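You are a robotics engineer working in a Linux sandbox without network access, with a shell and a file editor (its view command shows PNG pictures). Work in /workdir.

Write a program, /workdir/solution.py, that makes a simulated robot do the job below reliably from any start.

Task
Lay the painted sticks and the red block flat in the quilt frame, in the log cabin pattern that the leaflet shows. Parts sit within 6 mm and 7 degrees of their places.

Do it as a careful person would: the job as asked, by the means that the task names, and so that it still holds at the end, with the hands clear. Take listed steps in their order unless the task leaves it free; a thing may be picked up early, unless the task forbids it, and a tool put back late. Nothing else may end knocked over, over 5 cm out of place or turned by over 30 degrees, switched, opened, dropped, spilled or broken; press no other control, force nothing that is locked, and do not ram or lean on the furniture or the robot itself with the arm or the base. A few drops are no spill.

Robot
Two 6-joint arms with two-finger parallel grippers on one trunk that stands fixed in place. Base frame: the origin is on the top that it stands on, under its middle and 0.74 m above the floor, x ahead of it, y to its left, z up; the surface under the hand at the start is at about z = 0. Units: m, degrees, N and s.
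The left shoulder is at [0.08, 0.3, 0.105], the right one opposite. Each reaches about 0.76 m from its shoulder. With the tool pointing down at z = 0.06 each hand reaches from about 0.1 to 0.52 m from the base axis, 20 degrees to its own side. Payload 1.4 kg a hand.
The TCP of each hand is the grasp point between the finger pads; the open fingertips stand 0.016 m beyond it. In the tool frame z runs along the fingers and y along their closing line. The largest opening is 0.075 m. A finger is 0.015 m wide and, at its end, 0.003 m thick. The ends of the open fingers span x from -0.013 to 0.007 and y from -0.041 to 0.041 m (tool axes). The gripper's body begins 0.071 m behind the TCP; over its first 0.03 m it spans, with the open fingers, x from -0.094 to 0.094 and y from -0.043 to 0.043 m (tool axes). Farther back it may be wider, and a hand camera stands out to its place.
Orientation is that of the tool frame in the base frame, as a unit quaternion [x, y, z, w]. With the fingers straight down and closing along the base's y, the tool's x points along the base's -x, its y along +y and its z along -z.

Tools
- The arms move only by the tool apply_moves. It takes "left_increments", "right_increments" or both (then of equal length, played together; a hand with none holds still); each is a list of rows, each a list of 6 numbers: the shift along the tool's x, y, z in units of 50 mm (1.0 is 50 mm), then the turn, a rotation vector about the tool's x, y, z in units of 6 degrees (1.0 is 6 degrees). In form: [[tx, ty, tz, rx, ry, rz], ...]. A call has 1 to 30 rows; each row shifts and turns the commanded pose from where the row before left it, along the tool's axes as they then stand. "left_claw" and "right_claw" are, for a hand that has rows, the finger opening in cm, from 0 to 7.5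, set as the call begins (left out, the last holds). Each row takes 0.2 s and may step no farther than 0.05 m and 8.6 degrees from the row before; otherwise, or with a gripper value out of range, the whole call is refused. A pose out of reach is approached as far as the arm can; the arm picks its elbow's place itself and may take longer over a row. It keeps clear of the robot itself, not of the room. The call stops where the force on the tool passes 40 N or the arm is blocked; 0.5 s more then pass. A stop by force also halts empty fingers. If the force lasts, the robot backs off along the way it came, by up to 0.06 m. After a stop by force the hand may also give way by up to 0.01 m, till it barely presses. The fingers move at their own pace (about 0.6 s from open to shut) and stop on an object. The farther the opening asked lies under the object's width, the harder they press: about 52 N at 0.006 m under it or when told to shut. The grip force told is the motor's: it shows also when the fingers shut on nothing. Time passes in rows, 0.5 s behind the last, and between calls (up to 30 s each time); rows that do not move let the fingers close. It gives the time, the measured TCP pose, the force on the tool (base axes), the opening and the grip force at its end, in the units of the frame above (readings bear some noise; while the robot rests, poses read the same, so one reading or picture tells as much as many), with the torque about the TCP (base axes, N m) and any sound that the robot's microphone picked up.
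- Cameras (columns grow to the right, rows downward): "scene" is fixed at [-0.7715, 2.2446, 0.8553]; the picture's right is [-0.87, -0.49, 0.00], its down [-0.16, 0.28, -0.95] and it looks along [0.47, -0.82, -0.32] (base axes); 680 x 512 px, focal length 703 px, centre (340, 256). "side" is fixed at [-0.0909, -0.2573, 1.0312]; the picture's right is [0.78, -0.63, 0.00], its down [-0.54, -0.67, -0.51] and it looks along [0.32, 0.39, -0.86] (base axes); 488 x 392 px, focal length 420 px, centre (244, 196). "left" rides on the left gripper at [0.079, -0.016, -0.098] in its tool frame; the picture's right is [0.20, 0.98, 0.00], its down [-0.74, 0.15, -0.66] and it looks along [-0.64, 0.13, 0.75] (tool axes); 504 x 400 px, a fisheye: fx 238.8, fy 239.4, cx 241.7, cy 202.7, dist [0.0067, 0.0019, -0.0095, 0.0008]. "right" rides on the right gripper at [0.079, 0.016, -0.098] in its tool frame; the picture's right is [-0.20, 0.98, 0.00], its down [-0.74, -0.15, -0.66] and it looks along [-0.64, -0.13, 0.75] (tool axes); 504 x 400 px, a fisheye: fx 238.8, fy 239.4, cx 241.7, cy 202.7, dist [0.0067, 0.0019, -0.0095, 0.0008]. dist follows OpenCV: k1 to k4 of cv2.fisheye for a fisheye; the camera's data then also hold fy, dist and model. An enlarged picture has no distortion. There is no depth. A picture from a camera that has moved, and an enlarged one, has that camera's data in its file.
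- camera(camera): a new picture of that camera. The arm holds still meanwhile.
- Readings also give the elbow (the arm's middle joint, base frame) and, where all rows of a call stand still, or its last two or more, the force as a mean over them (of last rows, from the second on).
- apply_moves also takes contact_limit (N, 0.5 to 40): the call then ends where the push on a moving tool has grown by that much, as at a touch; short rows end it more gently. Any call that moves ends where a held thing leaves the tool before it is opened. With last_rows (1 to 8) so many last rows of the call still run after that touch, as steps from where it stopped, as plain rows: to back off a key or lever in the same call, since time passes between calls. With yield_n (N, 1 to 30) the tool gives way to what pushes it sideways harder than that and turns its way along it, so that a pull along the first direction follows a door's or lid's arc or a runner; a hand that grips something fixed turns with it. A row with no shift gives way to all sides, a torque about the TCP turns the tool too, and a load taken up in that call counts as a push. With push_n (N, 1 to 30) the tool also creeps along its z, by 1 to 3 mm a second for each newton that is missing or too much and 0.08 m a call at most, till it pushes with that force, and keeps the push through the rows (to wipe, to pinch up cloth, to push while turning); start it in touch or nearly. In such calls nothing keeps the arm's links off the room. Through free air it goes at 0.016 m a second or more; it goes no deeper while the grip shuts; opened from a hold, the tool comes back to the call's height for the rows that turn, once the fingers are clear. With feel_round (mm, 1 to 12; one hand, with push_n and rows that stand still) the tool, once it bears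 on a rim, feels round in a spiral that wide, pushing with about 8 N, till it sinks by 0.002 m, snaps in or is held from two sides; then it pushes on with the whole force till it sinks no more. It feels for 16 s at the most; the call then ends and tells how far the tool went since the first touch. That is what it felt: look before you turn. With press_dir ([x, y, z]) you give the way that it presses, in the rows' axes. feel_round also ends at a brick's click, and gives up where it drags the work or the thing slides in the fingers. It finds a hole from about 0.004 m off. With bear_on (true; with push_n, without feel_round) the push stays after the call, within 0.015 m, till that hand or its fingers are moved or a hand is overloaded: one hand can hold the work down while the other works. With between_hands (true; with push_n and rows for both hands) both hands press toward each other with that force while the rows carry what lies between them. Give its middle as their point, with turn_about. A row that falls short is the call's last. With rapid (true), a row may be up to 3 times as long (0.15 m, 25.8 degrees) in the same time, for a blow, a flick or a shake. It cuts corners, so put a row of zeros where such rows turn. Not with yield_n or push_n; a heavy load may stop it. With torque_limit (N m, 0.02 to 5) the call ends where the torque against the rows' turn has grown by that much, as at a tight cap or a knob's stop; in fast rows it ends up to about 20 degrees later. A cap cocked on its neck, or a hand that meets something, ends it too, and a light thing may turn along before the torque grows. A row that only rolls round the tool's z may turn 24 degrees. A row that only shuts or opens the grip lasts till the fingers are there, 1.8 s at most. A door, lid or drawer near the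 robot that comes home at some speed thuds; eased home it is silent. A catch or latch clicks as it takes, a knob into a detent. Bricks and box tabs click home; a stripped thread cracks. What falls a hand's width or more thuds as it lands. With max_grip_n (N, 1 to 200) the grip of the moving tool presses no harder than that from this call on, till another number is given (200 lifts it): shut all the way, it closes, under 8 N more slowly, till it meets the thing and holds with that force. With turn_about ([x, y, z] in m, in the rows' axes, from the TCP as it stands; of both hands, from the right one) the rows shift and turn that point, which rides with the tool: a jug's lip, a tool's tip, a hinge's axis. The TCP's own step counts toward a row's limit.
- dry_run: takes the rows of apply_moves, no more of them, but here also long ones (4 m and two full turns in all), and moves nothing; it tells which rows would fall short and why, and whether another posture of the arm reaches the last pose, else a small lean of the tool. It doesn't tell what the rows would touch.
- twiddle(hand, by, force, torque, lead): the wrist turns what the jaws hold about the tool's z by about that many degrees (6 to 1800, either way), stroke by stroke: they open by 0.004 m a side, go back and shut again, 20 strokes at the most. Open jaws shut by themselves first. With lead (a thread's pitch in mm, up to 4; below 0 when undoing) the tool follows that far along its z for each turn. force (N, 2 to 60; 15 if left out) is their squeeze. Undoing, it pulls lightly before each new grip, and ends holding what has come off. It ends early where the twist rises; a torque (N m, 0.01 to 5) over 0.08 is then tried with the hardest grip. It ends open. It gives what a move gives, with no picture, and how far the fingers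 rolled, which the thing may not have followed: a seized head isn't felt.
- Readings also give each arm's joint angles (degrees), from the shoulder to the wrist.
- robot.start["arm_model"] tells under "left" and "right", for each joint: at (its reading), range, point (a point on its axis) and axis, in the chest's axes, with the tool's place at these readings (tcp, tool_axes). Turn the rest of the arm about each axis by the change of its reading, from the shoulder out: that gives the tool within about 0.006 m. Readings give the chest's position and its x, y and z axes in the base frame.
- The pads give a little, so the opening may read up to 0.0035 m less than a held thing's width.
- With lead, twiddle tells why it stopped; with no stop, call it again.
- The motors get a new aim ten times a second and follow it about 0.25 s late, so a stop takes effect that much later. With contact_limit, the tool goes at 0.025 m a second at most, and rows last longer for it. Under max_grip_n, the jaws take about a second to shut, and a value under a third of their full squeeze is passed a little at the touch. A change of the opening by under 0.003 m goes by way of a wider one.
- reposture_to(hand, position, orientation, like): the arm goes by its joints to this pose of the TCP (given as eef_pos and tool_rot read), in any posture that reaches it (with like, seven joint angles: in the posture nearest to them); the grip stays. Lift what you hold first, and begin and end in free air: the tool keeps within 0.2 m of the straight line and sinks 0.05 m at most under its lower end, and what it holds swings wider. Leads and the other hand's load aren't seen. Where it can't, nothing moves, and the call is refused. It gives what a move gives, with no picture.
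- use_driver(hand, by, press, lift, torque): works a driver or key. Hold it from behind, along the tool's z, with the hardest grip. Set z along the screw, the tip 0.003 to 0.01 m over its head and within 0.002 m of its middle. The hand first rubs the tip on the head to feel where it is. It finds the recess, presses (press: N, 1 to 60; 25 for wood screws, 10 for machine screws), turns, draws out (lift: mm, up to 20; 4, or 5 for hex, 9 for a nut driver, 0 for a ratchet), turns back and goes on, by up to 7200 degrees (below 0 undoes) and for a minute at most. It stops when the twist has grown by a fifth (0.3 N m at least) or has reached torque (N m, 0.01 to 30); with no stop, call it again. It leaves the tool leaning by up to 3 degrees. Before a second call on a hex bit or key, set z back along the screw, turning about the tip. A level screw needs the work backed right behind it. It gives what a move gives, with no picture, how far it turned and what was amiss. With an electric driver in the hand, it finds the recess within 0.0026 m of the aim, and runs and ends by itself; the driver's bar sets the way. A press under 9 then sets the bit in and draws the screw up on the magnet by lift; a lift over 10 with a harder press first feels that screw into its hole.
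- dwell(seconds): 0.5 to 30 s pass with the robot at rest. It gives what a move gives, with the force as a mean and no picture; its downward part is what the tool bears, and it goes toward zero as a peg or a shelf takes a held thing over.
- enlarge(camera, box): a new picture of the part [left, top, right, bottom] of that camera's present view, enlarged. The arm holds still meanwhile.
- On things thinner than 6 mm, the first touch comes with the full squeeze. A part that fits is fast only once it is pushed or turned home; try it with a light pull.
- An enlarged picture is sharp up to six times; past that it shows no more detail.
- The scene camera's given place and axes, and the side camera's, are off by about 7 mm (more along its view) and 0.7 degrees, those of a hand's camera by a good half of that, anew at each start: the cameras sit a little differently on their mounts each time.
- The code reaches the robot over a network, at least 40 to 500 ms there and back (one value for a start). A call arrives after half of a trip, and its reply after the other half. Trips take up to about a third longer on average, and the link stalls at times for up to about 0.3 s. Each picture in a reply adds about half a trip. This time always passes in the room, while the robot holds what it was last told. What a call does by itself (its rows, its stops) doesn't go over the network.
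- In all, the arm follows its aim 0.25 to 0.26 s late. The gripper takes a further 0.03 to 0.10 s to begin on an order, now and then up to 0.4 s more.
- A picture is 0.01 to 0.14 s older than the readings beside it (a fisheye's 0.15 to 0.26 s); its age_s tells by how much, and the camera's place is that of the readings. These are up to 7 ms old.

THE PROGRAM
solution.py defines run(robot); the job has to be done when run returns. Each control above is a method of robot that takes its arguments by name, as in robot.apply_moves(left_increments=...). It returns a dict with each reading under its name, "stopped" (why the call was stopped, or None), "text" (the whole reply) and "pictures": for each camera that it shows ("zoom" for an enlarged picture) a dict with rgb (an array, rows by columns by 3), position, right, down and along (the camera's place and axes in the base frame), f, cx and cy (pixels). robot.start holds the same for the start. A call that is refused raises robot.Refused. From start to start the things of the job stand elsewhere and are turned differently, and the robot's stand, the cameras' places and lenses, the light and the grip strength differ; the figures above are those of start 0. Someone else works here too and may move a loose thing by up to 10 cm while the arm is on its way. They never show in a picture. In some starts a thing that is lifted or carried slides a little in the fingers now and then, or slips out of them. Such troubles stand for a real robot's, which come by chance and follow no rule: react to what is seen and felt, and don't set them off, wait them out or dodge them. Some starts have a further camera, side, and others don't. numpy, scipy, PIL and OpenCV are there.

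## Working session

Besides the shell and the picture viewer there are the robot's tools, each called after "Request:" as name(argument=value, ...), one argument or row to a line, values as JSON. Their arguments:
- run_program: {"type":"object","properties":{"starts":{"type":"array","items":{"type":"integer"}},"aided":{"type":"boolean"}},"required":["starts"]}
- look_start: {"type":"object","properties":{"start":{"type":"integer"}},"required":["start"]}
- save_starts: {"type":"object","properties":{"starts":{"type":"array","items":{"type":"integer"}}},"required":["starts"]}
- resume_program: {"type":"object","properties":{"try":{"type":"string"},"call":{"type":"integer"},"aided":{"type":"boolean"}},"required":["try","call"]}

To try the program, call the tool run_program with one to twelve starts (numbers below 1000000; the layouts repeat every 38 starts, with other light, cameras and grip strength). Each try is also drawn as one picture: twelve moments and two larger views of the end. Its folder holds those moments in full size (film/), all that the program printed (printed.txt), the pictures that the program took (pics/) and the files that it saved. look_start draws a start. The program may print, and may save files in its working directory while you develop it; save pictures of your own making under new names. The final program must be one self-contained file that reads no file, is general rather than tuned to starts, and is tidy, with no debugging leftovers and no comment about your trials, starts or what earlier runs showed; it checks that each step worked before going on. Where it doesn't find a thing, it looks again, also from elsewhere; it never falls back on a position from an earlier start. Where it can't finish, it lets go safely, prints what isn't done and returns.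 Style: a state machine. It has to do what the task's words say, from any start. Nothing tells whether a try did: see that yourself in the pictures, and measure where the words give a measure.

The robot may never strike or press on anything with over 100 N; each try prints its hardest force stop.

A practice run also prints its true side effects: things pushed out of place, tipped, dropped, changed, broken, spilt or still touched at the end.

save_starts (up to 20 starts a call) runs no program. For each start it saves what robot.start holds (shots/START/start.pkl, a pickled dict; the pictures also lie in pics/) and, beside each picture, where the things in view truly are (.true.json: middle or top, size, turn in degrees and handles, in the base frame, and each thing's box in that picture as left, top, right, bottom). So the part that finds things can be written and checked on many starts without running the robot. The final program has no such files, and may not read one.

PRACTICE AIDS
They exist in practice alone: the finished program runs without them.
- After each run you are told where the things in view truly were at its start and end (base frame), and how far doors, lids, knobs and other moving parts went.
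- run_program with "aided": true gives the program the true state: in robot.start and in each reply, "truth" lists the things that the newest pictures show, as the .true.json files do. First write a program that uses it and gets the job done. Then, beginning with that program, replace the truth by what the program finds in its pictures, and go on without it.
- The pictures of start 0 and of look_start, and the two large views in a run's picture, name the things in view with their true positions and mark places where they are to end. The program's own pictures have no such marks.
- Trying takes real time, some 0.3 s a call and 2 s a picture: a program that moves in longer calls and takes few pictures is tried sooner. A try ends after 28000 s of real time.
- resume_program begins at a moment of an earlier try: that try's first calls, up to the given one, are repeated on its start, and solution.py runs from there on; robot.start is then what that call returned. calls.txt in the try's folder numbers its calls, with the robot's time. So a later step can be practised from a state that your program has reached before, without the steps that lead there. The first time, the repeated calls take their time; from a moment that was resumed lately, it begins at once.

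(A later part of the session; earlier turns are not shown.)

```bash
cd /workdir; cat src/p80_planning.py
```

```text
# --------------------------------------------------------------------------- planning

HOVER, AIM = 26 * MM, 15 * MM
RELEASE = 7 * MM


def hand_poses(heading, pitch, lean, height):
    """Tool poses over the origin, with the lowest corner of the shut fingers at this height."""
    height = height + 6 * MM * np.abs(np.sin(pitch)) + 3 * MM * np.abs(np.sin(lean))
    return shift(z=height) @ turn(2, heading) @ turn(0, lean) @ turn(1, pitch) @ DOWN @ shift(z=-TIP)


def grasps(part, exact):
    """Tool poses in a part's axes that hold it, with their costs. Those not exact only serve to move it."""
    span = max(part.half[0] - (22 if exact else 10) * MM, 0)
    along, heading, pitch, lean, skew, depth = grid(
        np.linspace(-span, span, 7 if span > 20 * MM else 3 if span else 1),
        np.arange(0, 2 * np.pi, part.period), DEG * np.r_[-48, -45:46:7.5, 48],
        *([[0], [0], [8 * MM if part.is_block else 11 * MM]] if exact else
          [DEG * np.arange(-18, 19, 9), DEG * np.arange(-16, 17, 8), MM * np.array([7, 10, 13])]))
    costs = ((along / 0.05) ** 2 + (pitch / 0.5) ** 2 + (lean / 0.2) ** 2 + (skew / 0.2) ** 2
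             + (not exact) * ((15 * MM - depth) / (4 * MM)) ** 2)
    depth = depth + (3 * MM + part.half[1] / 2) * np.abs(np.sin(lean))
    return turn(2, heading) @ shift(along) @ hand_poses(skew, pitch, lean, part.half[2] - depth), costs


def closeness(gaps):
    """The cost of passing something with these gaps."""
    return np.where(gaps > 0.7 * MM, (4 * MM / np.maximum(gaps, 0.7 * MM)) ** 2, np.inf)


def resemblance(tools, tool):
    """How much alike tool poses are to one in place, and in both place and attitude; from 0 to 1."""
    apart = ((tools - tool) ** 2).sum(1)
    near = np.exp(-apart[:, 3] / 0.06 ** 2)
    return near, near * np.exp(-apart[:, :3].sum(1) / 0.15)


@dataclass
class Way:
    """A way into a part's slot: the end (a corner of the block) that leads, the gap that is left
    for a finger at its side, and by how much the part is turned round."""

    part: Part
    lead: np.ndarray
    gap: float
    flip: float

    @property
    def ends(self):
        """The leading and the other end, in the slot's axes."""
        return np.outer((1, -1), np.r_[self.lead, 0] * self.part.half)

    @property
    def ledges(self):
        """How high above the frame's floor the rim or the neighbour stands at each end."""
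        beyond = carry(self.part.slot, self.ends + 5 * MM * np.sign(self.ends))
        return np.where(np.abs(beyond[:, :2]).max(1) > FRAME_INNER, FRAME_TOP - FRAME_FLOOR - 1 * MM, SECTION)

    @property
    def release_height(self):
        return 9.5 * MM if self.part.is_block else -1 * MM

    def stages(self, frame):
        """The part's poses on its way in: it hovers, the leading end dips in and slides to its wall,
        the other end dips in, and it goes down."""
        (near, far), length, last = self.ledges, 2 * self.part.half[0], self.release_height
        dip = min(length / 6, 9 * MM)
        low, over = max(near - dip, 1.5 * MM), far + 4 * MM + 0.02 * length
        advance, front, back = np.array([
            (-5 * MM, near + 10 * MM, over + 14 * MM), (-5 * MM, low, over), (0, low, over),
            (0, low - 1 * MM, max(far - dip, 1.5 * MM) - 1 * MM), (0, last, last)]).T
        slope = np.arcsin((back - front) / length)
        corner = self.ends[0] - (0, 0, self.part.half[2])
        return (frame @ self.part.slot @ shift(*corner)
                @ shift(advance * self.lead[0], advance * self.lead[1] + self.gap, front)
                @ turn(1, self.lead[0] * slope) @ turn(0, -self.lead[1] * slope) @ shift(*-corner) @ turn(2, self.flip))

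    def heights(self, frame, pose):
        """How high above the frame's floor the ends of the part are in this pose."""
        return carry(inv(frame @ self.part.slot) @ pose @ turn(2, -self.flip), self.ends)[:, 2]


@dataclass
class Pick:
    """A way to take a part: the tool's pose in the part's axes and the opening to come with."""

    arm: Arm
    grasp: np.ndarray
    opening: float
    direct: bool


class Planner:
    """Chooses among sampled hand poses by reach and clearance; after failures it chooses less strictly."""

    def __init__(self, world, use):
        self.world, self.use, self.random = world, use, np.random.default_rng(0)
        self.whim, self.failures = 0, []

    def costs(self, arm, poses, opening, *ignored):
        """Dear near a joint's end, an obstacle or a pose that has failed; infinite where the tool cannot be."""
        tools = poses.reshape(-1, 4, 4)
        readings = arm.model.readings_for(tools)
        room = arm.kinematics.room(readings)
        gaps = np.zeros(len(room))
        openings = np.broadcast_to(opening, poses.shape[:-2]).ravel()
        reachable = np.flatnonzero(room > 0)
        for first in range(0, len(reachable), 1000):
            some = reachable[first:first + 1000]
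            gaps[some] = self.world.clearance(arm, readings[some], openings[some], *ignored)
        costs = (8 * DEG / (np.abs(room) + 4 * DEG)) ** 2 + closeness(gaps)
        for failed in (tool for culprit, tool in self.failures if culprit is arm):
            costs += np.dot((2, 4), resemblance(tools, failed))
        return costs.reshape(poses.shape[:-2])

    def ranked(self, costs, count):
        """Indices of the cheapest finite costs."""
        costs = costs + self.whim * self.random.random(costs.shape)
        order = np.argsort(costs, axis=None)[:count]
        return [np.unravel_index(index, costs.shape) for index in order if np.isfinite(costs.flat[index])]

    def permitted(self, arm, pose, opening):
        """Whether the robot's guard lets the arm come down to this pose and stray a little from it.
        The guard goes by where the other arm and the fingers are, so these are moved first."""
        self.use(arm)
        arm.ready_fingers(opening)
        goal = arm.model.readings_for(pose)
        above = [arm.tucked(end * (0.6, 1, 1, 1, 1, 1)) for end in (arm.readings, goal)]
        around = goal + DEG * np.array([(1, 0, 1, 1, 0, 0), (-1, 0, 1, 1, 0, 0), (0, 0, -1, -1, 0, 0)])
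        return arm.allows(np.array([*above, arm.raised(goal, HOVER), goal, *around]))

    def choices(self, arms, tools, costs, openings, count):
        """The cheapest permitted pairs of an arm (rows) and a tool pose (columns), each unlike the last."""
        costs = costs + self.whim * self.random.random(costs.shape)
        for _ in range(count):
            side, index = np.unravel_index(costs.argmin(), costs.shape)
            if not np.isfinite(costs[side, index]):
                return
            opening = np.broadcast_to(openings, costs.shape)[side, index]
            if self.permitted(arms[side], tools[index], opening):
                yield arms[side], index, opening
            costs[side] += np.dot((0.5, 3), resemblance(tools, tools[index]))
            costs[side, index] = np.inf

    def pick_costs(self, arm, part, tools):
        """The cost of coming down on the part with each tool pose, and the best opening for it.
        The fingers must be free all the way from that opening to the part's sides."""
        openings = 2 * part.half[1] + MM * np.array([1, 8, 12, 17] + [22] * part.is_block)
        free = arm.kinematics.room(arm.model.readings_for(shift(z=AIM) @ tools)) > -2 * DEG
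        costs = np.full((len(tools), len(openings)), np.inf)
        for column, opening in zip(costs.T, openings):
            column[free] = self.costs(arm, tools[free], opening, part)
            free &= np.isfinite(column)
            if free.any():
                skin = carry(tools[free], both_fingers(FINGER_SKIN, opening).reshape(-1, 3))
                column[free] += closeness(distances(skin, part.solids()).min(1))
        return costs.min(1), openings[costs.argmin(1)]

    def ways_in(self, part):
        """The ways into the part's slot, with their costs.
        It is cheaper to press towards where the frame stood at first, so that it does not wander."""
        gaps = [gap for gap in MM * np.array([12, 26, 42]) if gap < self.world.leeway(part) - 20 * MM] or [0.0]
        ways = [Way(part, np.array(lead), gap, flip) for gap in gaps for flip in np.arange(0, 2 * np.pi, part.period)
                for lead in itertools.product((-1, 1), (-1, 1) if part.is_block else (0,))]
        astray = (inv(self.world.frame.pose @ part.slot) @ self.world.frame_home @ part.slot)[:2, 3]
        return ways, np.array([60 * way.gap + 0.5 * (way.lead @ astray < -5 * MM) for way in ways])

    def slot_costs(self, arm, part, held_by):
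        """The cost of laying the part, for each way in (rows) and each grasp (columns).
        Once it is held, the fingertips may brush its neighbours' tops."""
        ways, costs = self.ways_in(part)
        stages = np.array([way.stages(self.world.frame.pose)[[0, 2, 4]] for way in ways])
        tools = shift(z=2.5 * MM if arm.held else 0.0) @ stages[:, :, None] @ held_by
        return costs[:, None] + self.costs(arm, tools, 2 * part.half[1] + RELEASE, part).max(1)

    def way_in(self, arm, part, grasp):
        """The best way in that the robot permits with this grasp, or None."""
        ways, _ = self.ways_in(part)
        tools = np.array([way.stages(self.world.frame.pose)[-1] for way in ways]) @ grasp
        costs = self.slot_costs(arm, part, grasp[None]).T
        for _, index, _ in self.choices([arm], tools, costs, 2 * part.half[1] + RELEASE, 6):
            return ways[index]

    def direct_pick(self, part):
        """A grasp with which one arm can both take the part and lay it."""
        arms, (held_by, base_costs) = self.world.arms, grasps(part, exact=True)
        costs, openings = zip(*(self.pick_costs(arm, part, part.pose @ held_by) for arm in arms))
        costs = np.array(costs) + base_costs
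        for arm, row in zip(arms, costs):
            if np.isfinite(row).any():
                row[np.isfinite(row)] += self.slot_costs(arm, part, held_by[np.isfinite(row)]).min(0)
        costs[costs > 14 + 4 * self.whim] = np.inf
        for arm, index, opening in self.choices(arms, part.pose @ held_by, costs, openings, 8):
            if self.way_in(arm, part, held_by[index]):
                return Pick(arm, held_by[index], opening, True)

    def relay_pick(self, part):
        """A grasp with which an arm can take the part to a handier spot; the best ones are varied a little."""
        arms, (held_by, base_costs) = self.world.arms, grasps(part, exact=False)
        costs = np.min([self.pick_costs(arm, part, part.pose @ held_by)[0] for arm in arms], 0)
        if not np.isfinite(costs).any():
            return None
        parents = np.repeat(self.ranked(costs + base_costs, 8), 150)
        strays = self.random.normal(size=(3, len(parents)))
        varied = flat_pose(*strays * [[2 * MM], [2 * MM], [2 * DEG]]) @ held_by[parents]
        held_by = np.vstack([held_by[np.isfinite(costs)], varied])
        base_costs = np.r_[base_costs[np.isfinite(costs)], base_costs[parents] + 0.5 * (strays ** 2).sum(0)]
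        costs, openings = zip(*(self.pick_costs(arm, part, part.pose @ held_by) for arm in arms))
        for arm, index, opening in self.choices(arms, part.pose @ held_by, costs + base_costs, openings, 30):
            if self.spot(arm, part, held_by[index]) is not None:
                return Pick(arm, held_by[index], opening, False)

    def spot(self, arm, part, grasp):
        """A free spot where the arm can put the part down, and from which it can then be laid."""
        world = self.world
        x, y, yaw = grid(np.arange(0.1, 0.5, 0.02), np.arange(-0.45, 0.65, 0.02), DEG * np.arange(0, 360, 15))
        spots = flat_pose(x, y, yaw)
        spots[:, 2, 3] = world.floor(spots[:, :3, 3]) + part.rest
        room = distances(carry(spots, spine(part, 13)), world.solids(arm, part), FAR + part.half[1]).min(1) - part.half[1]
        spots, room = spots[room > 12 * MM], room[room > 12 * MM]
        costs = self.reach_costs(arm, spots @ grasp) + 300 * np.maximum(21 * MM - room, 0)
        costs += 3 * np.linalg.norm(spots[:, :2, 3] - world.frame.pose[:2, 3], axis=1)
        costs += 40 * np.maximum(0.19 - np.linalg.norm(spots[:, :2, 3], axis=1), 0)
        spots, costs = spots[np.isfinite(costs)], costs[np.isfinite(costs)]
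        held_by, base_costs = grasps(part, exact=True)
        onward = np.full(len(spots), 30.0)
        for other in world.arms:
            laying = self.slot_costs(other, part, held_by).min(0) + base_costs
            for index, in self.ranked(laying, 60)[::3]:
                onward = np.minimum(onward, laying[index] + self.reach_costs(other, spots @ held_by[index]))
        best, opening = np.array(self.ranked(costs + onward, 200), int).ravel(), 2 * part.half[1] + RELEASE
        if len(best):
            costs = (costs + onward)[best] + self.costs(arm, spots[best] @ grasp, opening, part)
            for _, index, _ in self.choices([arm], spots[best] @ grasp, costs[None], opening, 10):
                return spots[best[index]]

    def reach_costs(self, arm, tools):
        """A quick cost from reach alone, keeping away from the arm's base."""
        room = arm.kinematics.room(arm.model.readings_for(shift(z=HOVER) @ tools))
        free = (room > 2 * DEG) & (np.linalg.norm(tools[:, :2, 3] - arm.kinematics.base, axis=1) > 0.2)
        return np.where(free, (14 * DEG / (np.abs(room) + 4 * DEG)) ** 2, np.inf)

    def shove(self, part, start, end, headings, leans=(0,)):
        """An arm and two tool poses that take its shut fingertips from start to end (poses of the tips)."""
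        heading, pitch, lean = grid(headings, DEG * np.arange(-45, 46, 15), leans)
        tools = np.array([start, end])[:, None] @ hand_poses(heading, pitch, lean, 0)
        costs = np.array([self.costs(arm, tools[0], SHUT) + self.costs(arm, tools[1], SHUT, part)
                          for arm in self.world.arms]) + (pitch / 0.5) ** 2 + (lean / 0.2) ** 2
        for arm, index, _ in self.choices(self.world.arms, tools[1], costs, SHUT, 14):
            return arm, tools[:, index]
        raise Trouble("no hand can push it")

    def awkwardness(self, places):
        """How unhandy it is if a part lies at these places: far from the arms, or close to something tall."""
        world = self.world
        reach = np.array([np.linalg.norm(places[:, :2] - arm.kinematics.base, axis=1) for arm in world.arms])
        tall = TRUNK + (world.leaflet.solids() if world.leaflet else [])
        tall += [solid for arm in world.arms for solid in arm.stand_solids(guarded=True)]
        room = distances(places + (0, 0, 0.05), tall, 0.12)
        return np.interp(reach.min(0), (0.5, 0.63, 0.9), (0, 13, 80)) + 80 * (0.12 - room)

    def tug(self, part):
        """An arm, its opening and the tool poses with which a fingertip hooks the part and takes it to a handier place.
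        A push that is not square on a face may as well send the part along that face's normal."""
        world, centre, options = self.world, part.pose[:3, 3], []
        lengths, here = np.arange(0.03, 0.14, 0.025), self.awkwardness(centre[None])[0]
        axes = turn(2, yaw_of(part.pose))[:3, :2]
        for bearing in DEG * np.arange(0, 360, 15):
            local = turn(2, bearing)[:2, 0]
            face, squareness = np.abs(local).argmax(), np.abs(local).max()
            start = np.clip(-local * part.half[face] / squareness, SECTION / 2 - part.half[:2], part.half[:2] - SECTION / 2)
            start[face] = -np.sign(local[face]) * (part.half[face] + 10 * MM)
            moves = np.multiply.outer(np.outer(lengths, np.linspace(0, 1, 6)), axes @ local)
            sweep = carry(part.pose, spine(part)) + moves[:, :, None]
            room = distances(sweep, world.thing_solids(part), 21 * MM + part.half[1]).min(-1) - part.half[1]
            worse = self.awkwardness(centre + moves[:, -1]) - here
            aside = self.awkwardness(centre + 25 * MM * np.sign(local[face]) * axes.T[[face]])[0] - here
            costs = worse + max(aside, 0) - 150 * (room[:, -1] - room[:, 0]) + 5 * lengths
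            costs[(room.min(1) < np.minimum(room[:, 0], 6 * MM) - 1 * MM) | (np.maximum(worse, aside) > 2.5)] = np.inf
            if costs.min() < 0.5 + self.whim:
                tips = centre + moves[costs.argmin()] + axes @ start
                options += [(costs.min() + 6 * (1 - squareness) + cost, arm, opening, tools)
                            for arm in world.arms for cost, opening, tools in self.strokes(arm, part, tips)]
        for index, in self.ranked(np.array([option[0] for option in options]), 30):
            _, arm, opening, tools = options[index]
            if all(self.permitted(arm, tool, opening) for tool in tools[[0, -1]]):
                return arm, opening, tools
        raise Trouble("no hand can get at it")

    def strokes(self, arm, part, tips, count=400):
        """Costs, openings and tool poses that take the shut fingertips, or one of the open ones,
        through these points or a little above them, leaning no more than they must."""
        x, y = (tips[:, :2] - arm.kinematics.base).T
        pitches = DEG * np.arange(-32, 73, 3)
        bases = (shift(*tips.T) @ turn(2, np.arctan2(y, x)))[:, None] @ turn(1, -pitches) @ DOWN
        for side, widest in [(0, (60, 200)), (-1, (35, 60)), (1, (35, 60))]:
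            opening = abs(side) * OPEN
            tilts, rolls = DEG * self.random.triangular(np.negative(widest), 0, widest, (count, 2)).T
            lifts = self.random.uniform(0, 4 * MM, (count, 1, 1))
            hands = turn(0, tilts) @ turn(2, rolls) @ shift(0, side * (OPEN / 2 + 1.5 * MM), -TIP)
            tools = shift(z=lifts) @ bases @ hands[:, None, None]
            leaning = 8 * (1 + tools[..., 2, 2]) + 0.5 * np.abs(pitches) + 300 * lifts + abs(side)
            starts = self.costs(arm, tools[:, 0], opening, part) + leaning[:, 0]
            for best, in self.ranked(starts.min(1), 4):
                costs = self.costs(arm, tools[best], opening, part) + leaning[best]
                stroke = tools[best, np.arange(len(tips)), costs.argmin(1)]
                skin = carry(stroke[0], both_fingers(FINGER_SKIN, opening))
                yield costs.min(1).max() - 300 * distances(skin, part.solids(), 0.0).min(), opening, stroke

    def outlooks(self, arm, count=1500):
        """Sampled postures that hold the camera well above the table and clear of everything."""
        azimuth, out, height, pitch, tilt, roll = self.random.uniform(
            (-105 * DEG, 0.19, 0.1, -40 * DEG, -22 * DEG, -108 * DEG), (105 * DEG, 0.45, 0.27, 10 * DEG, 22 * DEG, 108 * DEG),
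            (count, 6)).T
        readings = arm.kinematics.inverse(shift(*arm.kinematics.base) @ turn(2, azimuth) @ shift(out, 0, height)
                                          @ turn(1, pitch) @ turn(0, tilt) @ DOWN @ turn(2, roll))
        readings = readings[arm.kinematics.room(readings) > 2 * DEG]
        return readings[self.world.clearance(arm, readings, OPEN) > 22 * MM]

    def over(self, pose, current):
        """An arm (the current one if it is handy) and a tool pose that points at a place."""
        options = []
        for arm in self.world.arms:
            x, y = pose[:2, 3] - arm.kinematics.base
            tools = shift(*pose[:3, 3]) @ turn(2, np.arctan2(y, x)) @ turn(1, DEG * np.arange(30, -46, -15)) @ DOWN
            costs = self.costs(arm, shift(z=2 * HOVER) @ tools, OPEN) + 3 * (1 + tools[:, 2, 2]) + 2 * (arm is not current)
            options.append((costs.min(), arm, tools[costs.argmin()]))
        return min(options, key=lambda option: option[0])[1:]

    def nearby(self, arm, tool, count=300):
        """Sampled postures some way above a tool pose, with what it costs to stray to each."""
        strays = self.random.normal(size=(count, 6)) * self.random.random((count, 1))
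        readings = arm.raised(arm.model.readings_for(tool) + strays * DEG * np.array([6, 0, 8, 12, 8, 15]),
                              self.random.uniform(0.04, 0.13, count))
        fine = np.flatnonzero(arm.kinematics.room(readings) > 0)
        if len(fine):
            fine = fine[self.world.room(arm, readings[fine], arm.opening if arm.held else OPEN) > 15 * MM]
        if len(fine) < 5:
            return (outlooks := self.outlooks(arm)), np.zeros(len(outlooks))
        return readings[fine], np.linalg.norm(strays[fine], axis=1)
```

```bash
cd /workdir; cat src/p90_job.py
```

```text
# --------------------------------------------------------------------------- the job

def likeness_of(postures, posture, scale):
    """How much alike the views from these postures are to that from one of them, from 0 to 1."""
    return np.exp(-(((postures - posture) / (scale * DEG * np.array([40, 40, 50, 40, 25, 70]))) ** 2).sum(1))


class Job:
    """The state machine: each state is a method that gives the next state, or None at the end."""

    ROUNDS_PER_PART = 30
    MOST_TROUBLES = 100

    def __init__(self, robot):
        self.arms = [Arm(robot, hand) for hand in ("left", "right")]
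        self.world = World(self.arms)
        self.scout, self.planner = Scout(self.world), Planner(self.world, self.use)
        self.mishaps = Trouble, robot.Refused, ValueError
        self.arm, self.part, self.pick = None, None, None
        self.shots, self.frame_sightings, self.empty_places, self.charted = [], [], [], False
        self.rounds = self.tries = self.fumbles = self.pushes = self.troubles = self.inspections = 0

    def run(self, state):
        while state:
            try:
                state = state()
            except self.mishaps as mishap:
                print(f"{self.part.name if self.part else 'survey'}: {mishap}")
                self.troubles += 1
                state = self.recover if self.troubles < self.MOST_TROUBLES else self.finish

    # ----- moving and looking

    def travel(self, arm, goal, opening=OPEN):
        arm.ready_fingers(opening)
        arm.follow(self.world.route(arm, goal))
        arm.resync()

    def park(self, arm):
        """Fold the arm away, as far to its own side as there is room."""
        if arm.rest is arm.readings and self.shots:
            return
        outward = np.sign(arm.kinematics.base[1])
        goals = np.array([arm.tucked(np.r_[outward * azimuth * DEG, np.zeros(5)]) for azimuth in (60, 40, 20, 0)])
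        free = self.world.clearance(arm, goals, OPEN) > 22 * MM
        self.travel(arm, goals[free.argmax() if free.any() else -1], arm.opening)
        arm.rest = arm.readings

    def use(self, arm):
        if self.arm not in (None, arm):
            self.park(self.arm)
        self.arm = arm

    def look(self):
        shot = self.arm.look(self.world.robot_solids(self.arm))
        return shot, shot.picture()

    def looks_at(self, points, tool, count):
        """Look at these points from good places above a tool pose, a different one each time."""
        arm = self.arm
        postures, strays = self.planner.nearby(arm, tool)
        quality = self.scout.view_quality(arm, postures, points, arm.opening if arm.held else OPEN)
        costs = 12 * (quality == 0).mean(1) - 5 * quality.mean(1) + 0.3 * strays
        for _ in range(count):
            best, = self.planner.ranked(costs, 1)[0]
            costs += 3 * likeness_of(postures, postures[best], 0.35)
            with contextlib.suppress(NoWay):
                self.travel(arm, postures[best])
            yield self.look()

    def tour(self, arm, points, needs, count, decay=0.3):
        """Take pictures from ever new postures, each showing most of what still needs seeing."""
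        self.use(arm)
        postures = self.planner.outlooks(arm)
        quality = self.scout.view_quality(arm, postures, points, arm.opening if arm.held else OPEN)
        novelty = np.ones(len(postures))
        for _ in range(count):
            way = np.abs(postures - arm.readings).max(1)
            best = np.argmax(quality @ needs * novelty / (4 + way))
            novelty *= 1 - likeness_of(postures, postures[best], 1.0)
            with contextlib.suppress(NoWay):
                self.travel(arm, postures[best])
                needs *= decay ** (1.5 * quality[best])
            yield self.look()

    def table_points(self):
        x, y = grid(np.arange(0.02, 0.72, 0.04), np.arange(-1, 1, 0.04))
        points = np.c_[x, y, np.full(len(x), 0.4)]
        return points[self.world.borders(points) > -0.3] * (1, 1, 0)

    def frame_points(self):
        return carry(self.world.frame.pose, self.world.frame.outlines[0].points[::4])

    # ----- states: getting to know the table and the arms

    def begin(self):
        for arm in self.arms:
            arm.anchor()
            self.park(arm)
        return self.survey

    def survey(self):
        """Look round the table, and find the frame roughly."""
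        points = self.table_points()
        needs = np.ones(len(points))
        for arm in self.arms:
            self.shots += [shot for shot, _ in self.tour(arm, points, needs, 6)]
        sightings = [each for shot in self.shots if (each := self.scout.sight_frame(shot, shot.picture(), True))]
        if not sightings:
            raise Trouble("the frame is not to be seen")
        self.scout.place_frame(max(sightings, key=lambda each: each.merit).pose)
        return self.calibrate

    def calibrate(self):
        """See the frame from many postures, and work out each arm's errors from that."""
        points, models = self.frame_points(), [arm.model for arm in self.arms]
        for arm in self.arms[::-1]:
            self.shots += [shot for shot, _ in self.tour(arm, points, np.ones(len(points)), 7, decay=1)]
            arm.model.find_fingertips([shot for shot in self.shots if shot.model is arm.model])
        for rough in (True, False):
            self.frame_sightings = [each for shot in self.shots
                                    if (each := self.scout.sight_frame(shot, shot.picture(), rough))]
            if any(sum(each.shot.model is model for each in self.frame_sightings) < 3 for model in models):
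                raise Trouble("the frame shows in too few pictures")
            calibrate(models, self.frame_sightings)
        self.world.frame_home = None
        self.scout.place_frame(self.frame_sightings[-1].pose)
        return self.chart

    def chart(self):
        """Find the leaflet, the trays and the parts, and refine the calibration on the parts."""
        world, scout = self.world, self.scout
        self.find_furniture()
        points = self.table_points()
        needs = np.ones(len(points))
        for shot in self.shots:
            arm = next(arm for arm in self.arms if arm.model is shot.model)
            needs *= 0.3 ** scout.view_quality(arm, shot.readings[None], points, OPEN)[0]
        for arm in self.arms:
            self.shots += [shot for shot, _ in self.tour(arm, points, needs, 4)]
        self.find_furniture()
        for shot in self.shots:
            for sighting in scout.sight_parts(shot, shot.picture(), world.parts):
                sighting.thing.sightings.append(sighting)
        landmarks = [each for part in world.parts for each in scout.believe(part) if each.range < 0.4]
        calibrate([arm.model for arm in self.arms], self.frame_sightings + landmarks)
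        for part in world.parts:
            scout.believe(part)
        scout.place_frame(self.frame_sightings[-1].pose)
        world.trays = find_trays(self.shots)
        for tray in world.trays:
            scout.refine_tray(tray, self.shots)
        for part in [part for part in world.parts if part.pose is None]:
            match, pose = scout.hunt(part, [(shot, shot.picture()) for shot in self.shots], [], self.planner.random)
            if match > 0.2:
                part.last_place = pose[:3, 3]
        self.charted = True
        return self.choose

    def find_furniture(self):
        self.world.leaflet, self.world.trays = find_leaflet(self.shots), find_trays(self.shots)

    # ----- states: one part after the other

    def choose(self):
        """Decide what the next part in the leaflet's order needs."""
        world = self.world
        if not world.loose():
            return self.inspect
        part = world.loose()[0]
        if part is not self.part:
            self.part, self.rounds, self.pushes, self.empty_places = part, 0, 0, []
            self.planner.whim, self.planner.failures = 0, []
        self.rounds += 1
        if self.rounds > self.ROUNDS_PER_PART:
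            return self.finish
        if part.pose is None:
            return self.search
        part.last_place = part.pose[:3, 3]
        if part.askew:
            return self.locate
        return self.check if world.in_lane(part, part.pose) else self.plan

    def plan(self):
        """Find a way to take the part; one that does not lie flat is first put down flat."""
        part, self.pushes = self.part, 0
        if self.fumbles > 1:
            return self.drag
        self.pick = not part.askew and self.planner.direct_pick(part) or self.planner.relay_pick(part)
        return self.approach if self.pick else self.drag

    def search(self):
        """Look for the part all over the table, first round where it was last."""
        part, points = self.part, self.table_points()
        needs = 1 + 20 * np.exp(-((points - part.last_place) ** 2).sum(1) / 0.15 ** 2)
        views = []
        for arm in sorted(self.arms, key=lambda arm: arm is not self.arm):
            for view in self.tour(arm, points, needs, 7):
                if part in self.scout.scan(*view):
                    return self.choose
                views.append(view)
        match, pose = self.scout.hunt(part, views, self.empty_places, self.planner.random)
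        if match < 0.2:
            self.empty_places = []
            raise Trouble("it is not to be seen")
        part.pose = pose
        return self.locate

    def locate(self):
        """Look at the part's place from several sides, to see how it lies there, flat or not."""
        part, world, scout = self.part, self.world, self.scout
        place, part.pose, part.sightings, part.askew = part.pose[:3, 3], None, [], False
        points = place + box_corners(np.array([0.05, 0.05, 0.01]))
        views = list(self.tour(self.planner.over(shift(*place), None)[0], points, np.ones(len(points)), 5, decay=1))
        if world.near_frame(place):
            any(scout.track_frame(*view) for view in views)
        match, pose = scout.hunt(part, views, [], self.planner.random)
        if match < 0.5:
            self.empty_places.append(place)
            raise Trouble("it is not where it was thought")
        ups = carry(pose, box_corners(part.half))[1::2, 2] - world.floor(pose[:3, 3]) - SECTION
        propped = distances(carry(pose, spine(part)), world.thing_solids(part)).min() < part.half[1] + 10 * MM
        part.askew = np.abs(ups).max() > (5 if propped else 14) * MM
        part.pose = pose if part.askew else flat_pose(*pose[:2, 3], yaw_of(pose), pose[2, 3] - ups.mean())
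        return self.judge

    def confirm(self, tool):
        """Look at the part from above a tool pose; tells whether it lies about where it was thought."""
        part, was = self.part, self.part.pose
        corners = carry(was, box_corners(part.half + 8 * MM))
        if not any(part in self.scout.scan(shot, picture) or self.scout.track_part(shot, picture, part, was)
                   for shot, picture in self.looks_at(np.vstack([corners, carry(was, spine(part, 4))]), tool, 2)):
            self.scout.doubt(part)
            return False
        part.pose = part.pose @ turn(2, wrap(yaw_of(inv(was) @ part.pose), part.period) - yaw_of(inv(was) @ part.pose))
        return np.abs(carry(part.pose, spine(part)) - carry(was, spine(part))).max() < 12 * MM

    def approach(self):
        """Make sure of where the part lies, and that the fingers have room beside it."""
        part, pick = self.part, self.pick
        self.use(pick.arm)
        if not part.askew and not self.confirm(part.pose @ pick.grasp):
            return self.choose
        (cost,), (pick.opening,) = self.planner.pick_costs(pick.arm, part, (part.pose @ pick.grasp)[None])
        return self.grasp if cost < 12 + 4 * self.rounds else self.choose

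    def grasp(self):
        """Come down on the part, shut the fingers and lift it."""
        arm, part = self.arm, self.part
        goal = part.pose @ self.pick.grasp
        self.travel(arm, arm.raised(arm.model.readings_for(goal), HOVER), self.pick.opening)
        self.fumbles += 1
        arm.settle(shift(z=AIM) @ goal)
        if arm.settle(goal, 3 * MM, 0.04)[2] > 4 * MM:
            raise Trouble("the fingers came down on something")
        arm.set_fingers(SHUT)
        excess = min(self.planner.whim - 0.5, 4) * 0.5 * MM
        if not -4 * MM < arm.opening - 2 * part.half[1] < excess:
            raise Trouble(f"the fingers shut to {arm.opening / MM:.0f} mm, which is not its width")
        arm.held, arm.hold = part, squared(part, inv(arm.tool) @ part.pose)
        part.sightings, part.askew, self.tries, self.fumbles = [], False, 0, 0
        arm.follow(arm.raised(arm.readings, HOVER + 6 * MM + 0.2 * np.linalg.norm(arm.hold[:3, 3])), speed=0.06)
        self.scout.track_hold(arm, self.look()[1])
        return self.bring if self.pick.direct else self.put_down

    def put_down(self):
        """Lay the held part on a free spot, or else where it came from, to take it anew from there."""
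        arm, part = self.arm, self.part
        spot = self.planner.spot(arm, part, inv(arm.hold))
        spot = part.pose if spot is None else spot
        self.travel(arm, arm.model.readings_for(shift(z=HOVER) @ spot @ inv(arm.hold)))
        self.scout.track_hold(arm, self.look()[1])
        if arm.go(shift(z=0.5 * MM) @ spot @ inv(arm.hold))[2] > (4 + 2 * self.tries) * MM:
            raise Trouble("it came down on something")
        self.let_go()
        part.pose = flat_pose(*part.pose[:2, 3], yaw_of(part.pose), spot[2, 3])
        return self.choose

    def let_go(self):
        arm = self.arm
        part, arm.held = arm.held, None
        part.pose = arm.tool @ arm.hold
        arm.set_fingers(max(arm.opening, 2 * part.half[1]) + RELEASE)
        arm.go(shift(z=HOVER) @ arm.tool)

    def bring(self):
        """Carry the part over the frame, and see where that stands now."""
        arm, part = self.arm, self.part
        way = self.planner.way_in(arm, part, inv(arm.hold))
        if way is None:
            return self.put_down
        tool = way.stages(self.world.frame.pose)[1] @ inv(arm.hold)
        for shot, picture in self.looks_at(self.frame_points(), tool, 2):
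            self.scout.track_hold(arm, picture)
            if self.scout.track_frame(shot, picture):
                return self.insert
        return self.find_frame

    def find_frame(self):
        """Look for the frame round its last place."""
        x, y = grid(*[np.linspace(-0.2, 0.2, 9)] * 2)
        points = carry(self.world.frame.pose, np.c_[x, y, 0 * x])
        for shot, picture in self.tour(self.arm, points, np.ones(len(points)), 5, decay=0.7):
            if self.scout.track_frame(shot, picture):
                return self.bring if self.arm.held else self.choose
        raise Trouble("the frame is not to be seen")

    def insert(self):
        """Work the part in between its neighbours, and let it go when it is down."""
        arm, part, world, scout = self.arm, self.part, self.world, self.scout
        way = self.planner.way_in(arm, part, inv(arm.hold))
        if way is None:
            return self.put_down
        hover = way.stages(world.frame.pose)[0] @ inv(arm.hold)
        self.travel(arm, arm.model.readings_for(hover))
        shot, picture = self.look()
        scout.track_hold(arm, picture)
        if not scout.track_frame(shot, picture):
            raise Trouble("the frame does not show below it")
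        frame = world.frame.pose
        tools = way.stages(frame) @ inv(arm.hold)
        if np.linalg.norm(tools[0, :3, 3] - hover[:3, 3]) > 12 * MM:
            return self.bring
        goal = way.heights(frame, tools[1] @ arm.hold)[0]
        arm.settle(shift(z=way.ledges[0] + 4 * MM - goal) @ tools[1])
        arm.settle(tools[1], 3 * MM, 0.02)
        if way.heights(frame, arm.tool @ arm.hold)[0] > (goal + 2 * way.ledges[0]) / 3:
            raise Trouble("its first end did not dip in")
        # Stay pressed to the wall while the other end dips, then ease off, or friction holds the part up.
        lead = (frame @ part.slot)[:3, :2] * way.lead
        reach = np.abs(way.lead) * 4.5 * MM
        arm.go(shift(*lead @ reach) @ tools[2], speed=0.012)
        wall = reach + lead.T @ arm.go(shift(*lead @ reach) @ tools[3], speed=0.012)
        arm.go(shift(*lead @ (wall - 0.5 * MM)) @ tools[4], speed=0.015)
        if self.hang(way) > 3 * MM:
            # Rub it round under pressure, so that it drops in if it has caught on an edge.
            angles, pressed = np.linspace(0, 4 * np.pi, 17), shift(z=-4 * MM) @ tools[4]
            strays = 4.5 * MM * np.c_[np.cos(angles), np.sin(angles)] @ lead.T
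            arm.go([*shift(*strays.T) @ pressed, pressed], speed=0.015)
            if self.hang(way) > (1 if part.is_block else 7) * MM:
                raise Trouble("it did not go down")
            arm.go(tools[4])
        self.let_go()
        part.pose, self.pushes = frame @ part.slot @ shift(y=way.gap), 0
        return self.check

    def hang(self, way):
        """How far the held part is above where it may be let go; the block may have turned in the fingers."""
        arm = self.arm
        if self.part.is_block:
            self.scout.track_hold(arm, self.look()[1])
        return way.heights(self.world.frame.pose, arm.tool @ arm.hold).max() - max(way.release_height, 0)

    def check(self):
        """See how the part lies in the frame."""
        part, world, scout = self.part, self.world, self.scout
        expected = inv(world.frame.pose) @ part.pose
        points = np.vstack([carry(part.pose, box_corners(part.half + 8 * MM)), self.frame_points()[::4]])
        arm, tool = self.planner.over(part.pose, self.arm)
        self.use(arm)
        framed = False
        for shot, picture in self.looks_at(points, tool, 3):
            if scout.track_frame(shot, picture):
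                framed = True
                if scout.track_part(shot, picture, part, world.frame.pose @ expected) or part in scout.scan(shot, picture):
                    part.sightings = []
                    return self.judge
        return self.locate if framed else self.find_frame

    def judge(self):
        """Decide whether the part that has just been seen is home, or what will get it there."""
        part, world = self.part, self.world
        _, gap, height, roll, pitch, yaw = world.offset(part, part.pose)
        if not world.in_lane(part, part.pose) or self.pushes > 4:
            return self.plan
        if height + abs(pitch) * part.half[0] + abs(roll) * part.half[1] > 4 * MM:
            return self.press if self.pushes < 2 else self.plan
        if part.is_block and not self.pushes:
            return self.press
        if gap + abs(yaw) * part.half[0] > (2 + self.pushes) * MM and not part.is_block:
            return self.push
        world.set_laid(world.laid + [part])
        return self.choose

    def press(self):
        """Press the part down with the shut fingers, where it stands highest, and feel whether it goes."""
        part = self.part
        self.pushes += 1
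        uphill = np.clip(part.pose[2, :3] / 0.1, -1, 1) * (part.half - part.half[2]) + (0, 0, part.half[2])
        top = carry(part.pose, uphill[None])[0]
        tips = flat_pose(*top[:2], yaw_of(part.pose), FRAME_FLOOR + SECTION + 4 * MM)
        lift = shift(z=HOVER + max(top[2] - tips[2, 3], 0))
        arm, (start, end) = self.planner.shove(part, lift @ tips, tips, np.arange(4) * np.pi / 2)
        self.travel(arm, arm.model.readings_for(start), SHUT)
        part.askew = arm.go(shift(z=-10 * MM) @ end, speed=0.02)[2] > 6 * MM
        arm.go(start)
        if part.askew:
            raise Trouble("it does not go down")
        part.pose = flat_pose(*part.pose[:2, 3], yaw_of(part.pose), part.slot[2, 3])
        return self.check

    def push(self):
        """Push the stick sideways against its wall with the shut fingers."""
        part, world = self.part, self.world
        self.pushes += 1
        slot, gap = world.frame.pose @ part.slot, world.offset(part, part.pose)[1]
        touch = part.half[1] + 4.2 * MM
        arm, (start, end) = self.planner.shove(part, slot @ shift(y=touch + gap + 5 * MM), slot @ shift(y=touch),
                                               (0, np.pi), DEG * np.array([-15, 0, 15]))
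        self.travel(arm, arm.model.readings_for(shift(z=HOVER) @ start), SHUT)
        if arm.settle(start, 3 * MM, 0.05)[2] > 4.5 * MM:
            raise Trouble("the fingers came down on something")
        outward = -slot[:3, 1]
        arm.go(shift(*(3.5 * MM * outward)) @ end, speed=0.015)
        back = shift(*(-3 * MM * outward)) @ end
        arm.go([back, shift(z=HOVER) @ back])
        part.pose = slot
        return self.check

    def drag(self):
        """Draw a part that no hand can grasp where it lies to a place where one can."""
        part, was, self.fumbles = self.part, self.part.pose, 0
        arm, opening, tools = self.planner.tug(part)
        if not part.askew and not self.confirm(tools[0]):
            return self.choose
        tools = shift(*(part.pose - was)[:2, 3]) @ tools
        self.travel(arm, arm.raised(arm.model.readings_for(tools[0]), HOVER + 6 * MM), opening)
        arm.go(tools[0], speed=0.03)
        arm.go(tools[1:], speed=0.04)
        arm.follow(arm.raised(arm.readings, HOVER + 6 * MM), speed=0.06)
        start, end = carry(tools[[0, -1]], [(0, 0, TIP)])[:, 0]
        part.pose, part.sightings = shift(*(end - start)) @ part.pose, []
        part.last_place = part.pose[:3, 3]
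        if not part.askew:
            self.confirm(tools[-1])
        return self.choose

    # ----- states: troubles and the end

    def recover(self):
        """Lift the hand clear, and go on from what it then holds."""
        arm, part = self.arm, self.part
        self.planner.whim += 1
        if arm:
            self.planner.failures.append((arm, arm.tool))
            if arm.held and arm.opening < 2 * part.half[1] - 6 * MM:
                arm.held, part.askew, part.pose = None, True, shift(*(arm.tool @ arm.hold)[:2, 3], SECTION)
            if 6 * MM < arm.opening < 60 * MM:
                arm.ready_fingers(arm.opening + 4 * MM)
            if arm.tool[2, 3] < 0.06:
                arm.follow(arm.raised(arm.readings, HOVER), speed=0.06)
            arm.anchor()
        if not self.charted:
            return self.survey
        if arm.held:
            self.rounds, self.tries = self.rounds + 1, self.tries + 1
            self.scout.track_hold(arm, self.look()[1])
            if self.rounds > self.ROUNDS_PER_PART:
                return self.finish
            return self.bring if self.tries % 3 else self.put_down
        if part and self.planner.whim % 3 == 0:
            part.askew = True
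        return self.choose

    def inspect(self):
        """Look the whole quilt over, and take up again any part that does not show in its slot."""
        world, points = self.world, self.frame_points()
        arm, _ = self.planner.over(world.frame.pose, self.arm)
        shown = np.zeros((len(world.parts), 1), bool)
        for shot, picture in self.tour(arm, points, np.ones(len(points)), 5, decay=0.7):
            if self.scout.track_frame(shot, picture):
                shown = shown | self.scout.paint_in_slots(picture)
            if (home := shown.mean(1) > 0.7).all():
                return self.finish
        self.inspections += 1
        for part in itertools.compress(world.parts, ~home):
            part.pose, self.part = world.frame.pose @ part.slot, None
        world.set_laid(list(itertools.compress(world.parts, home)))
        return self.choose if self.inspections < 3 else self.finish

    def finish(self):
        """Put down what is still held, clear the hands away and tell what is left undone."""
        for step in (self.put_down, self.put_down, self.let_go):
            with contextlib.suppress(*self.mishaps):
                if self.arm and self.arm.held:
                    step()
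            self.tries += 2
        for arm in self.arms:
            with contextlib.suppress(*self.mishaps):
                self.park(arm)
        left = [part.name for part in self.world.loose()]
        print("Not laid: " + ", ".join(left) if left else "All parts lie in the frame.")


def run(robot):
    job = Job(robot)
    job.run(job.begin)
```

```bash
cd /workdir; diff -r src_032 src; cat dev/t77.py; cat dev/ofs.py
```

```text
diff -r src_032/p80_planning.py src/p80_planning.py
16d15
<     skews = np.arange(-45, 46, 15) if part.is_block else np.array([-16, 0, 16])
21c20
<           [DEG * np.arange(-18, 19, 9), DEG * skews, MM * np.array([7, 10, 13])]))
---
>           [DEG * np.arange(-18, 19, 9), DEG * np.arange(-16, 17, 8), MM * np.array([7, 10, 13])]))
150c149
<         openings = 2 * part.half[1] + MM * np.array([1, 8, 12, 17] + [22, 27, 32] * part.is_block)
---
>         openings = 2 * part.half[1] + MM * np.array([1, 8, 12, 17] + [22] * part.is_block)
200,201c199
<         """A grasp with which an arm can take the part to a handier spot; the best ones are varied a little.
<         Those that are very skew may squeeze it away, and are a last resort."""
---
>         """A grasp with which an arm can take the part to a handier spot; the best ones are varied a little."""
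203d200
<         held_by, base_costs = (each[base_costs < 15 + 2 * self.whim] for each in (held_by, base_costs))
264c261
<         return 100 * np.maximum(reach.min(0) - 0.5, 0) + 80 * (0.12 - room)
---
>         return np.interp(reach.min(0), (0.5, 0.63, 0.9), (0, 13, 80)) + 80 * (0.12 - room)
267c264,265
<         """An arm, and the tool poses with which its shut fingers hook the part and take it to a handier place."""
---
>         """An arm, its opening and the tool poses with which a fingertip hooks the part and takes it to a handier place.
>         A push that is not square on a face may as well send the part along that face's normal."""
269a268
>         axes = turn(2, yaw_of(part.pose))[:3, :2]
271c270
<             local, way = turn(2, bearing)[:2, 0], turn(2, yaw_of(part.pose) + bearing)[:3, 0]
---
>             local = turn(2, bearing)[:2, 0]
275c274
<             moves = np.multiply.outer(np.outer(lengths, np.linspace(0, 1, 6)), way)
---
>             moves = np.multiply.outer(np.outer(lengths, np.linspace(0, 1, 6)), axes @ local)
279,280c278,280
<             costs = worse - 150 * (room[:, -1] - room[:, 0]) + 5 * lengths
<             costs[(room.min(1) < np.minimum(room[:, 0], 6 * MM) - 1 * MM) | (worse > 2.5)] = np.inf
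---
>             aside = self.awkwardness(centre + 25 * MM * np.sign(local[face]) * axes.T[[face]])[0] - here
>             costs = worse + max(aside, 0) - 150 * (room[:, -1] - room[:, 0]) + 5 * lengths
>             costs[(room.min(1) < np.minimum(room[:, 0], 6 * MM) - 1 * MM) | (np.maximum(worse, aside) > 2.5)] = np.inf
282,284c282,284
<                 tips = centre + moves[costs.argmin()] + turn(2, yaw_of(part.pose))[:3, :2] @ start
<                 options += [(costs.min() + 6 * (1 - squareness) + cost, arm, tools)
<                             for arm in world.arms for cost, tools in self.strokes(arm, part, tips)]
---
>                 tips = centre + moves[costs.argmin()] + axes @ start
>                 options += [(costs.min() + 6 * (1 - squareness) + cost, arm, opening, tools)
>                             for arm in world.arms for cost, opening, tools in self.strokes(arm, part, tips)]
286,288c286,288
<             _, arm, tools = options[index]
<             if all(self.permitted(arm, tool, SHUT) for tool in tools[[0, -1]]):
<                 return arm, tools
---
>             _, arm, opening, tools = options[index]
>             if all(self.permitted(arm, tool, opening) for tool in tools[[0, -1]]):
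>                 return arm, opening, tools
291,292c291,293
<     def strokes(self, arm, part, tips):
<         """Costs and tool poses that take the shut fingertips through these points, leaning no more than they must."""
---
>     def strokes(self, arm, part, tips, count=400):
>         """Costs, openings and tool poses that take the shut fingertips, or one of the open ones,
>         through these points or a little above them, leaning no more than they must."""
294,304c295,309
<         tilts, rolls = DEG * self.random.triangular((-60, -200), 0, (60, 200), (400, 2)).T
<         pitches = DEG * np.arange(-32, 73, 4)
<         tools = ((shift(*tips.T) @ turn(2, np.arctan2(y, x)))[:, None] @ turn(1, -pitches) @ DOWN
<                  @ (turn(0, tilts) @ turn(2, rolls))[:, None, None] @ shift(z=-TIP))
<         leaning = 8 * (1 + tools[..., 2, 2]) + 0.5 * np.abs(pitches)
<         starts = self.costs(arm, tools[:, 0], SHUT, part) + leaning[:, 0]
<         for best, in self.ranked(starts.min(1), 4):
<             costs = self.costs(arm, tools[best], SHUT, part) + leaning[best]
<             stroke = tools[best, np.arange(len(tips)), costs.argmin(1)]
<             skin = carry(stroke[0], both_fingers(FINGER_SKIN, SHUT))
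<             yield costs.min(1).max() - 300 * distances(skin, part.solids(), 0.0).min(), stroke
---
>         pitches = DEG * np.arange(-32, 73, 3)
>         bases = (shift(*tips.T) @ turn(2, np.arctan2(y, x)))[:, None] @ turn(1, -pitches) @ DOWN
>         for side, widest in [(0, (60, 200)), (-1, (35, 60)), (1, (35, 60))]:
>             opening = abs(side) * OPEN
>             tilts, rolls = DEG * self.random.triangular(np.negative(widest), 0, widest, (count, 2)).T
>             lifts = self.random.uniform(0, 4 * MM, (count, 1, 1))
>             hands = turn(0, tilts) @ turn(2, rolls) @ shift(0, side * (OPEN / 2 + 1.5 * MM), -TIP)
>             tools = shift(z=lifts) @ bases @ hands[:, None, None]
>             leaning = 8 * (1 + tools[..., 2, 2]) + 0.5 * np.abs(pitches) + 300 * lifts + abs(side)
>             starts = self.costs(arm, tools[:, 0], opening, part) + leaning[:, 0]
>             for best, in self.ranked(starts.min(1), 4):
>                 costs = self.costs(arm, tools[best], opening, part) + leaning[best]
>                 stroke = tools[best, np.arange(len(tips)), costs.argmin(1)]
>                 skin = carry(stroke[0], both_fingers(FINGER_SKIN, opening))
>                 yield costs.min(1).max() - 300 * distances(skin, part.solids(), 0.0).min(), opening, stroke
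diff -r src_032/p90_job.py src/p90_job.py
257c257
<         excess = 16 * MM if part.is_block and not self.pick.direct else min(self.planner.whim - 0.5, 4) * 0.5 * MM
---
>         excess = min(self.planner.whim - 0.5, 4) * 0.5 * MM
423c423
<         arm, tools = self.planner.tug(part)
---
>         arm, opening, tools = self.planner.tug(part)
427c427
<         self.travel(arm, arm.raised(arm.model.readings_for(tools[0]), HOVER + 6 * MM), SHUT)
---
>         self.travel(arm, arm.raised(arm.model.readings_for(tools[0]), HOVER + 6 * MM), opening)
from ofs import *
np.set_printoptions(precision=1,suppress=True,linewidth=200)
Planner.permitted=lambda s,*a:True
job,d=job_at('030_start152',1086);devkit.refresh(job);w=job.world;P=job.planner;p=job.part
for x,y,a in eval(sys.argv[1]):
    p.pose=flat_pose(x*MM,y*MM,a*DEG,.0092);P.whim=0;P.failures=[];t0=time.time()
    k=P.direct_pick(p) or P.relay_pick(p);print(x,y,a,'%.1fs'%(time.time()-t0))
    if k: T=p.pose@k.grasp;print('  ',k.arm.hand,k.direct,k.opening,'tip',carry(T,[(0,0,TIP)])*1e3,'z',T[:3,2].round(2).tolist(),'y',T[:3,1].round(2).tolist(),P.pick_costs(k.arm,p,T[None])[0])
    try:
        r=P.tug(p);print('   tug',r[0].hand,r[1],'%.1fs'%(time.time()-t0),'lean',np.arccos(-r[2][:,2,2])/DEG,'head',np.arctan2(r[2][:,1,2],r[2][:,0,2])/DEG);print('     ',(carry(r[2][[0,-1]],[(0,-r[1]/2,TIP),(0,r[1]/2,TIP)])*1e3).reshape(2,-1).tolist().__repr__()[:0],*(carry(r[2][[0,-1]],[(0,-r[1]/2,TIP),(0,r[1]/2,TIP)])*1e3).reshape(2,-1))
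    except Trouble as e: print('  ',e)
from lib import *
import devkit,quilt,os
def job_at(run,n):
    devkit.RGB.clear()
    d=glob.glob(f'/workdir/runs/{run}*')[0]+'/st/'
    f=max((f for f in glob.glob(d+'s*.pkl') if int(f.split('/s')[-1].split('_')[0])<=n),key=os.path.getmtime)
    return devkit.load(f)[2],d
def shot_at(job,d,n):
    s=pickle.load(open(d+f'l{n}.shot','rb'));rgb=cv2.imread(d+f'l{n}.png')[...,::-1].copy()
    arm=next(a for a in job.arms if a.hand==s['hand']);arm.readings,arm.trend,arm.opening=s['readings'],s['trend'],s['opening']
    sh=Shot(arm.model,rgb,s['readings'],s['trend'],s['opening'],s['screens']);sh.truth=s['truth'];return arm,sh,sh.picture()
```

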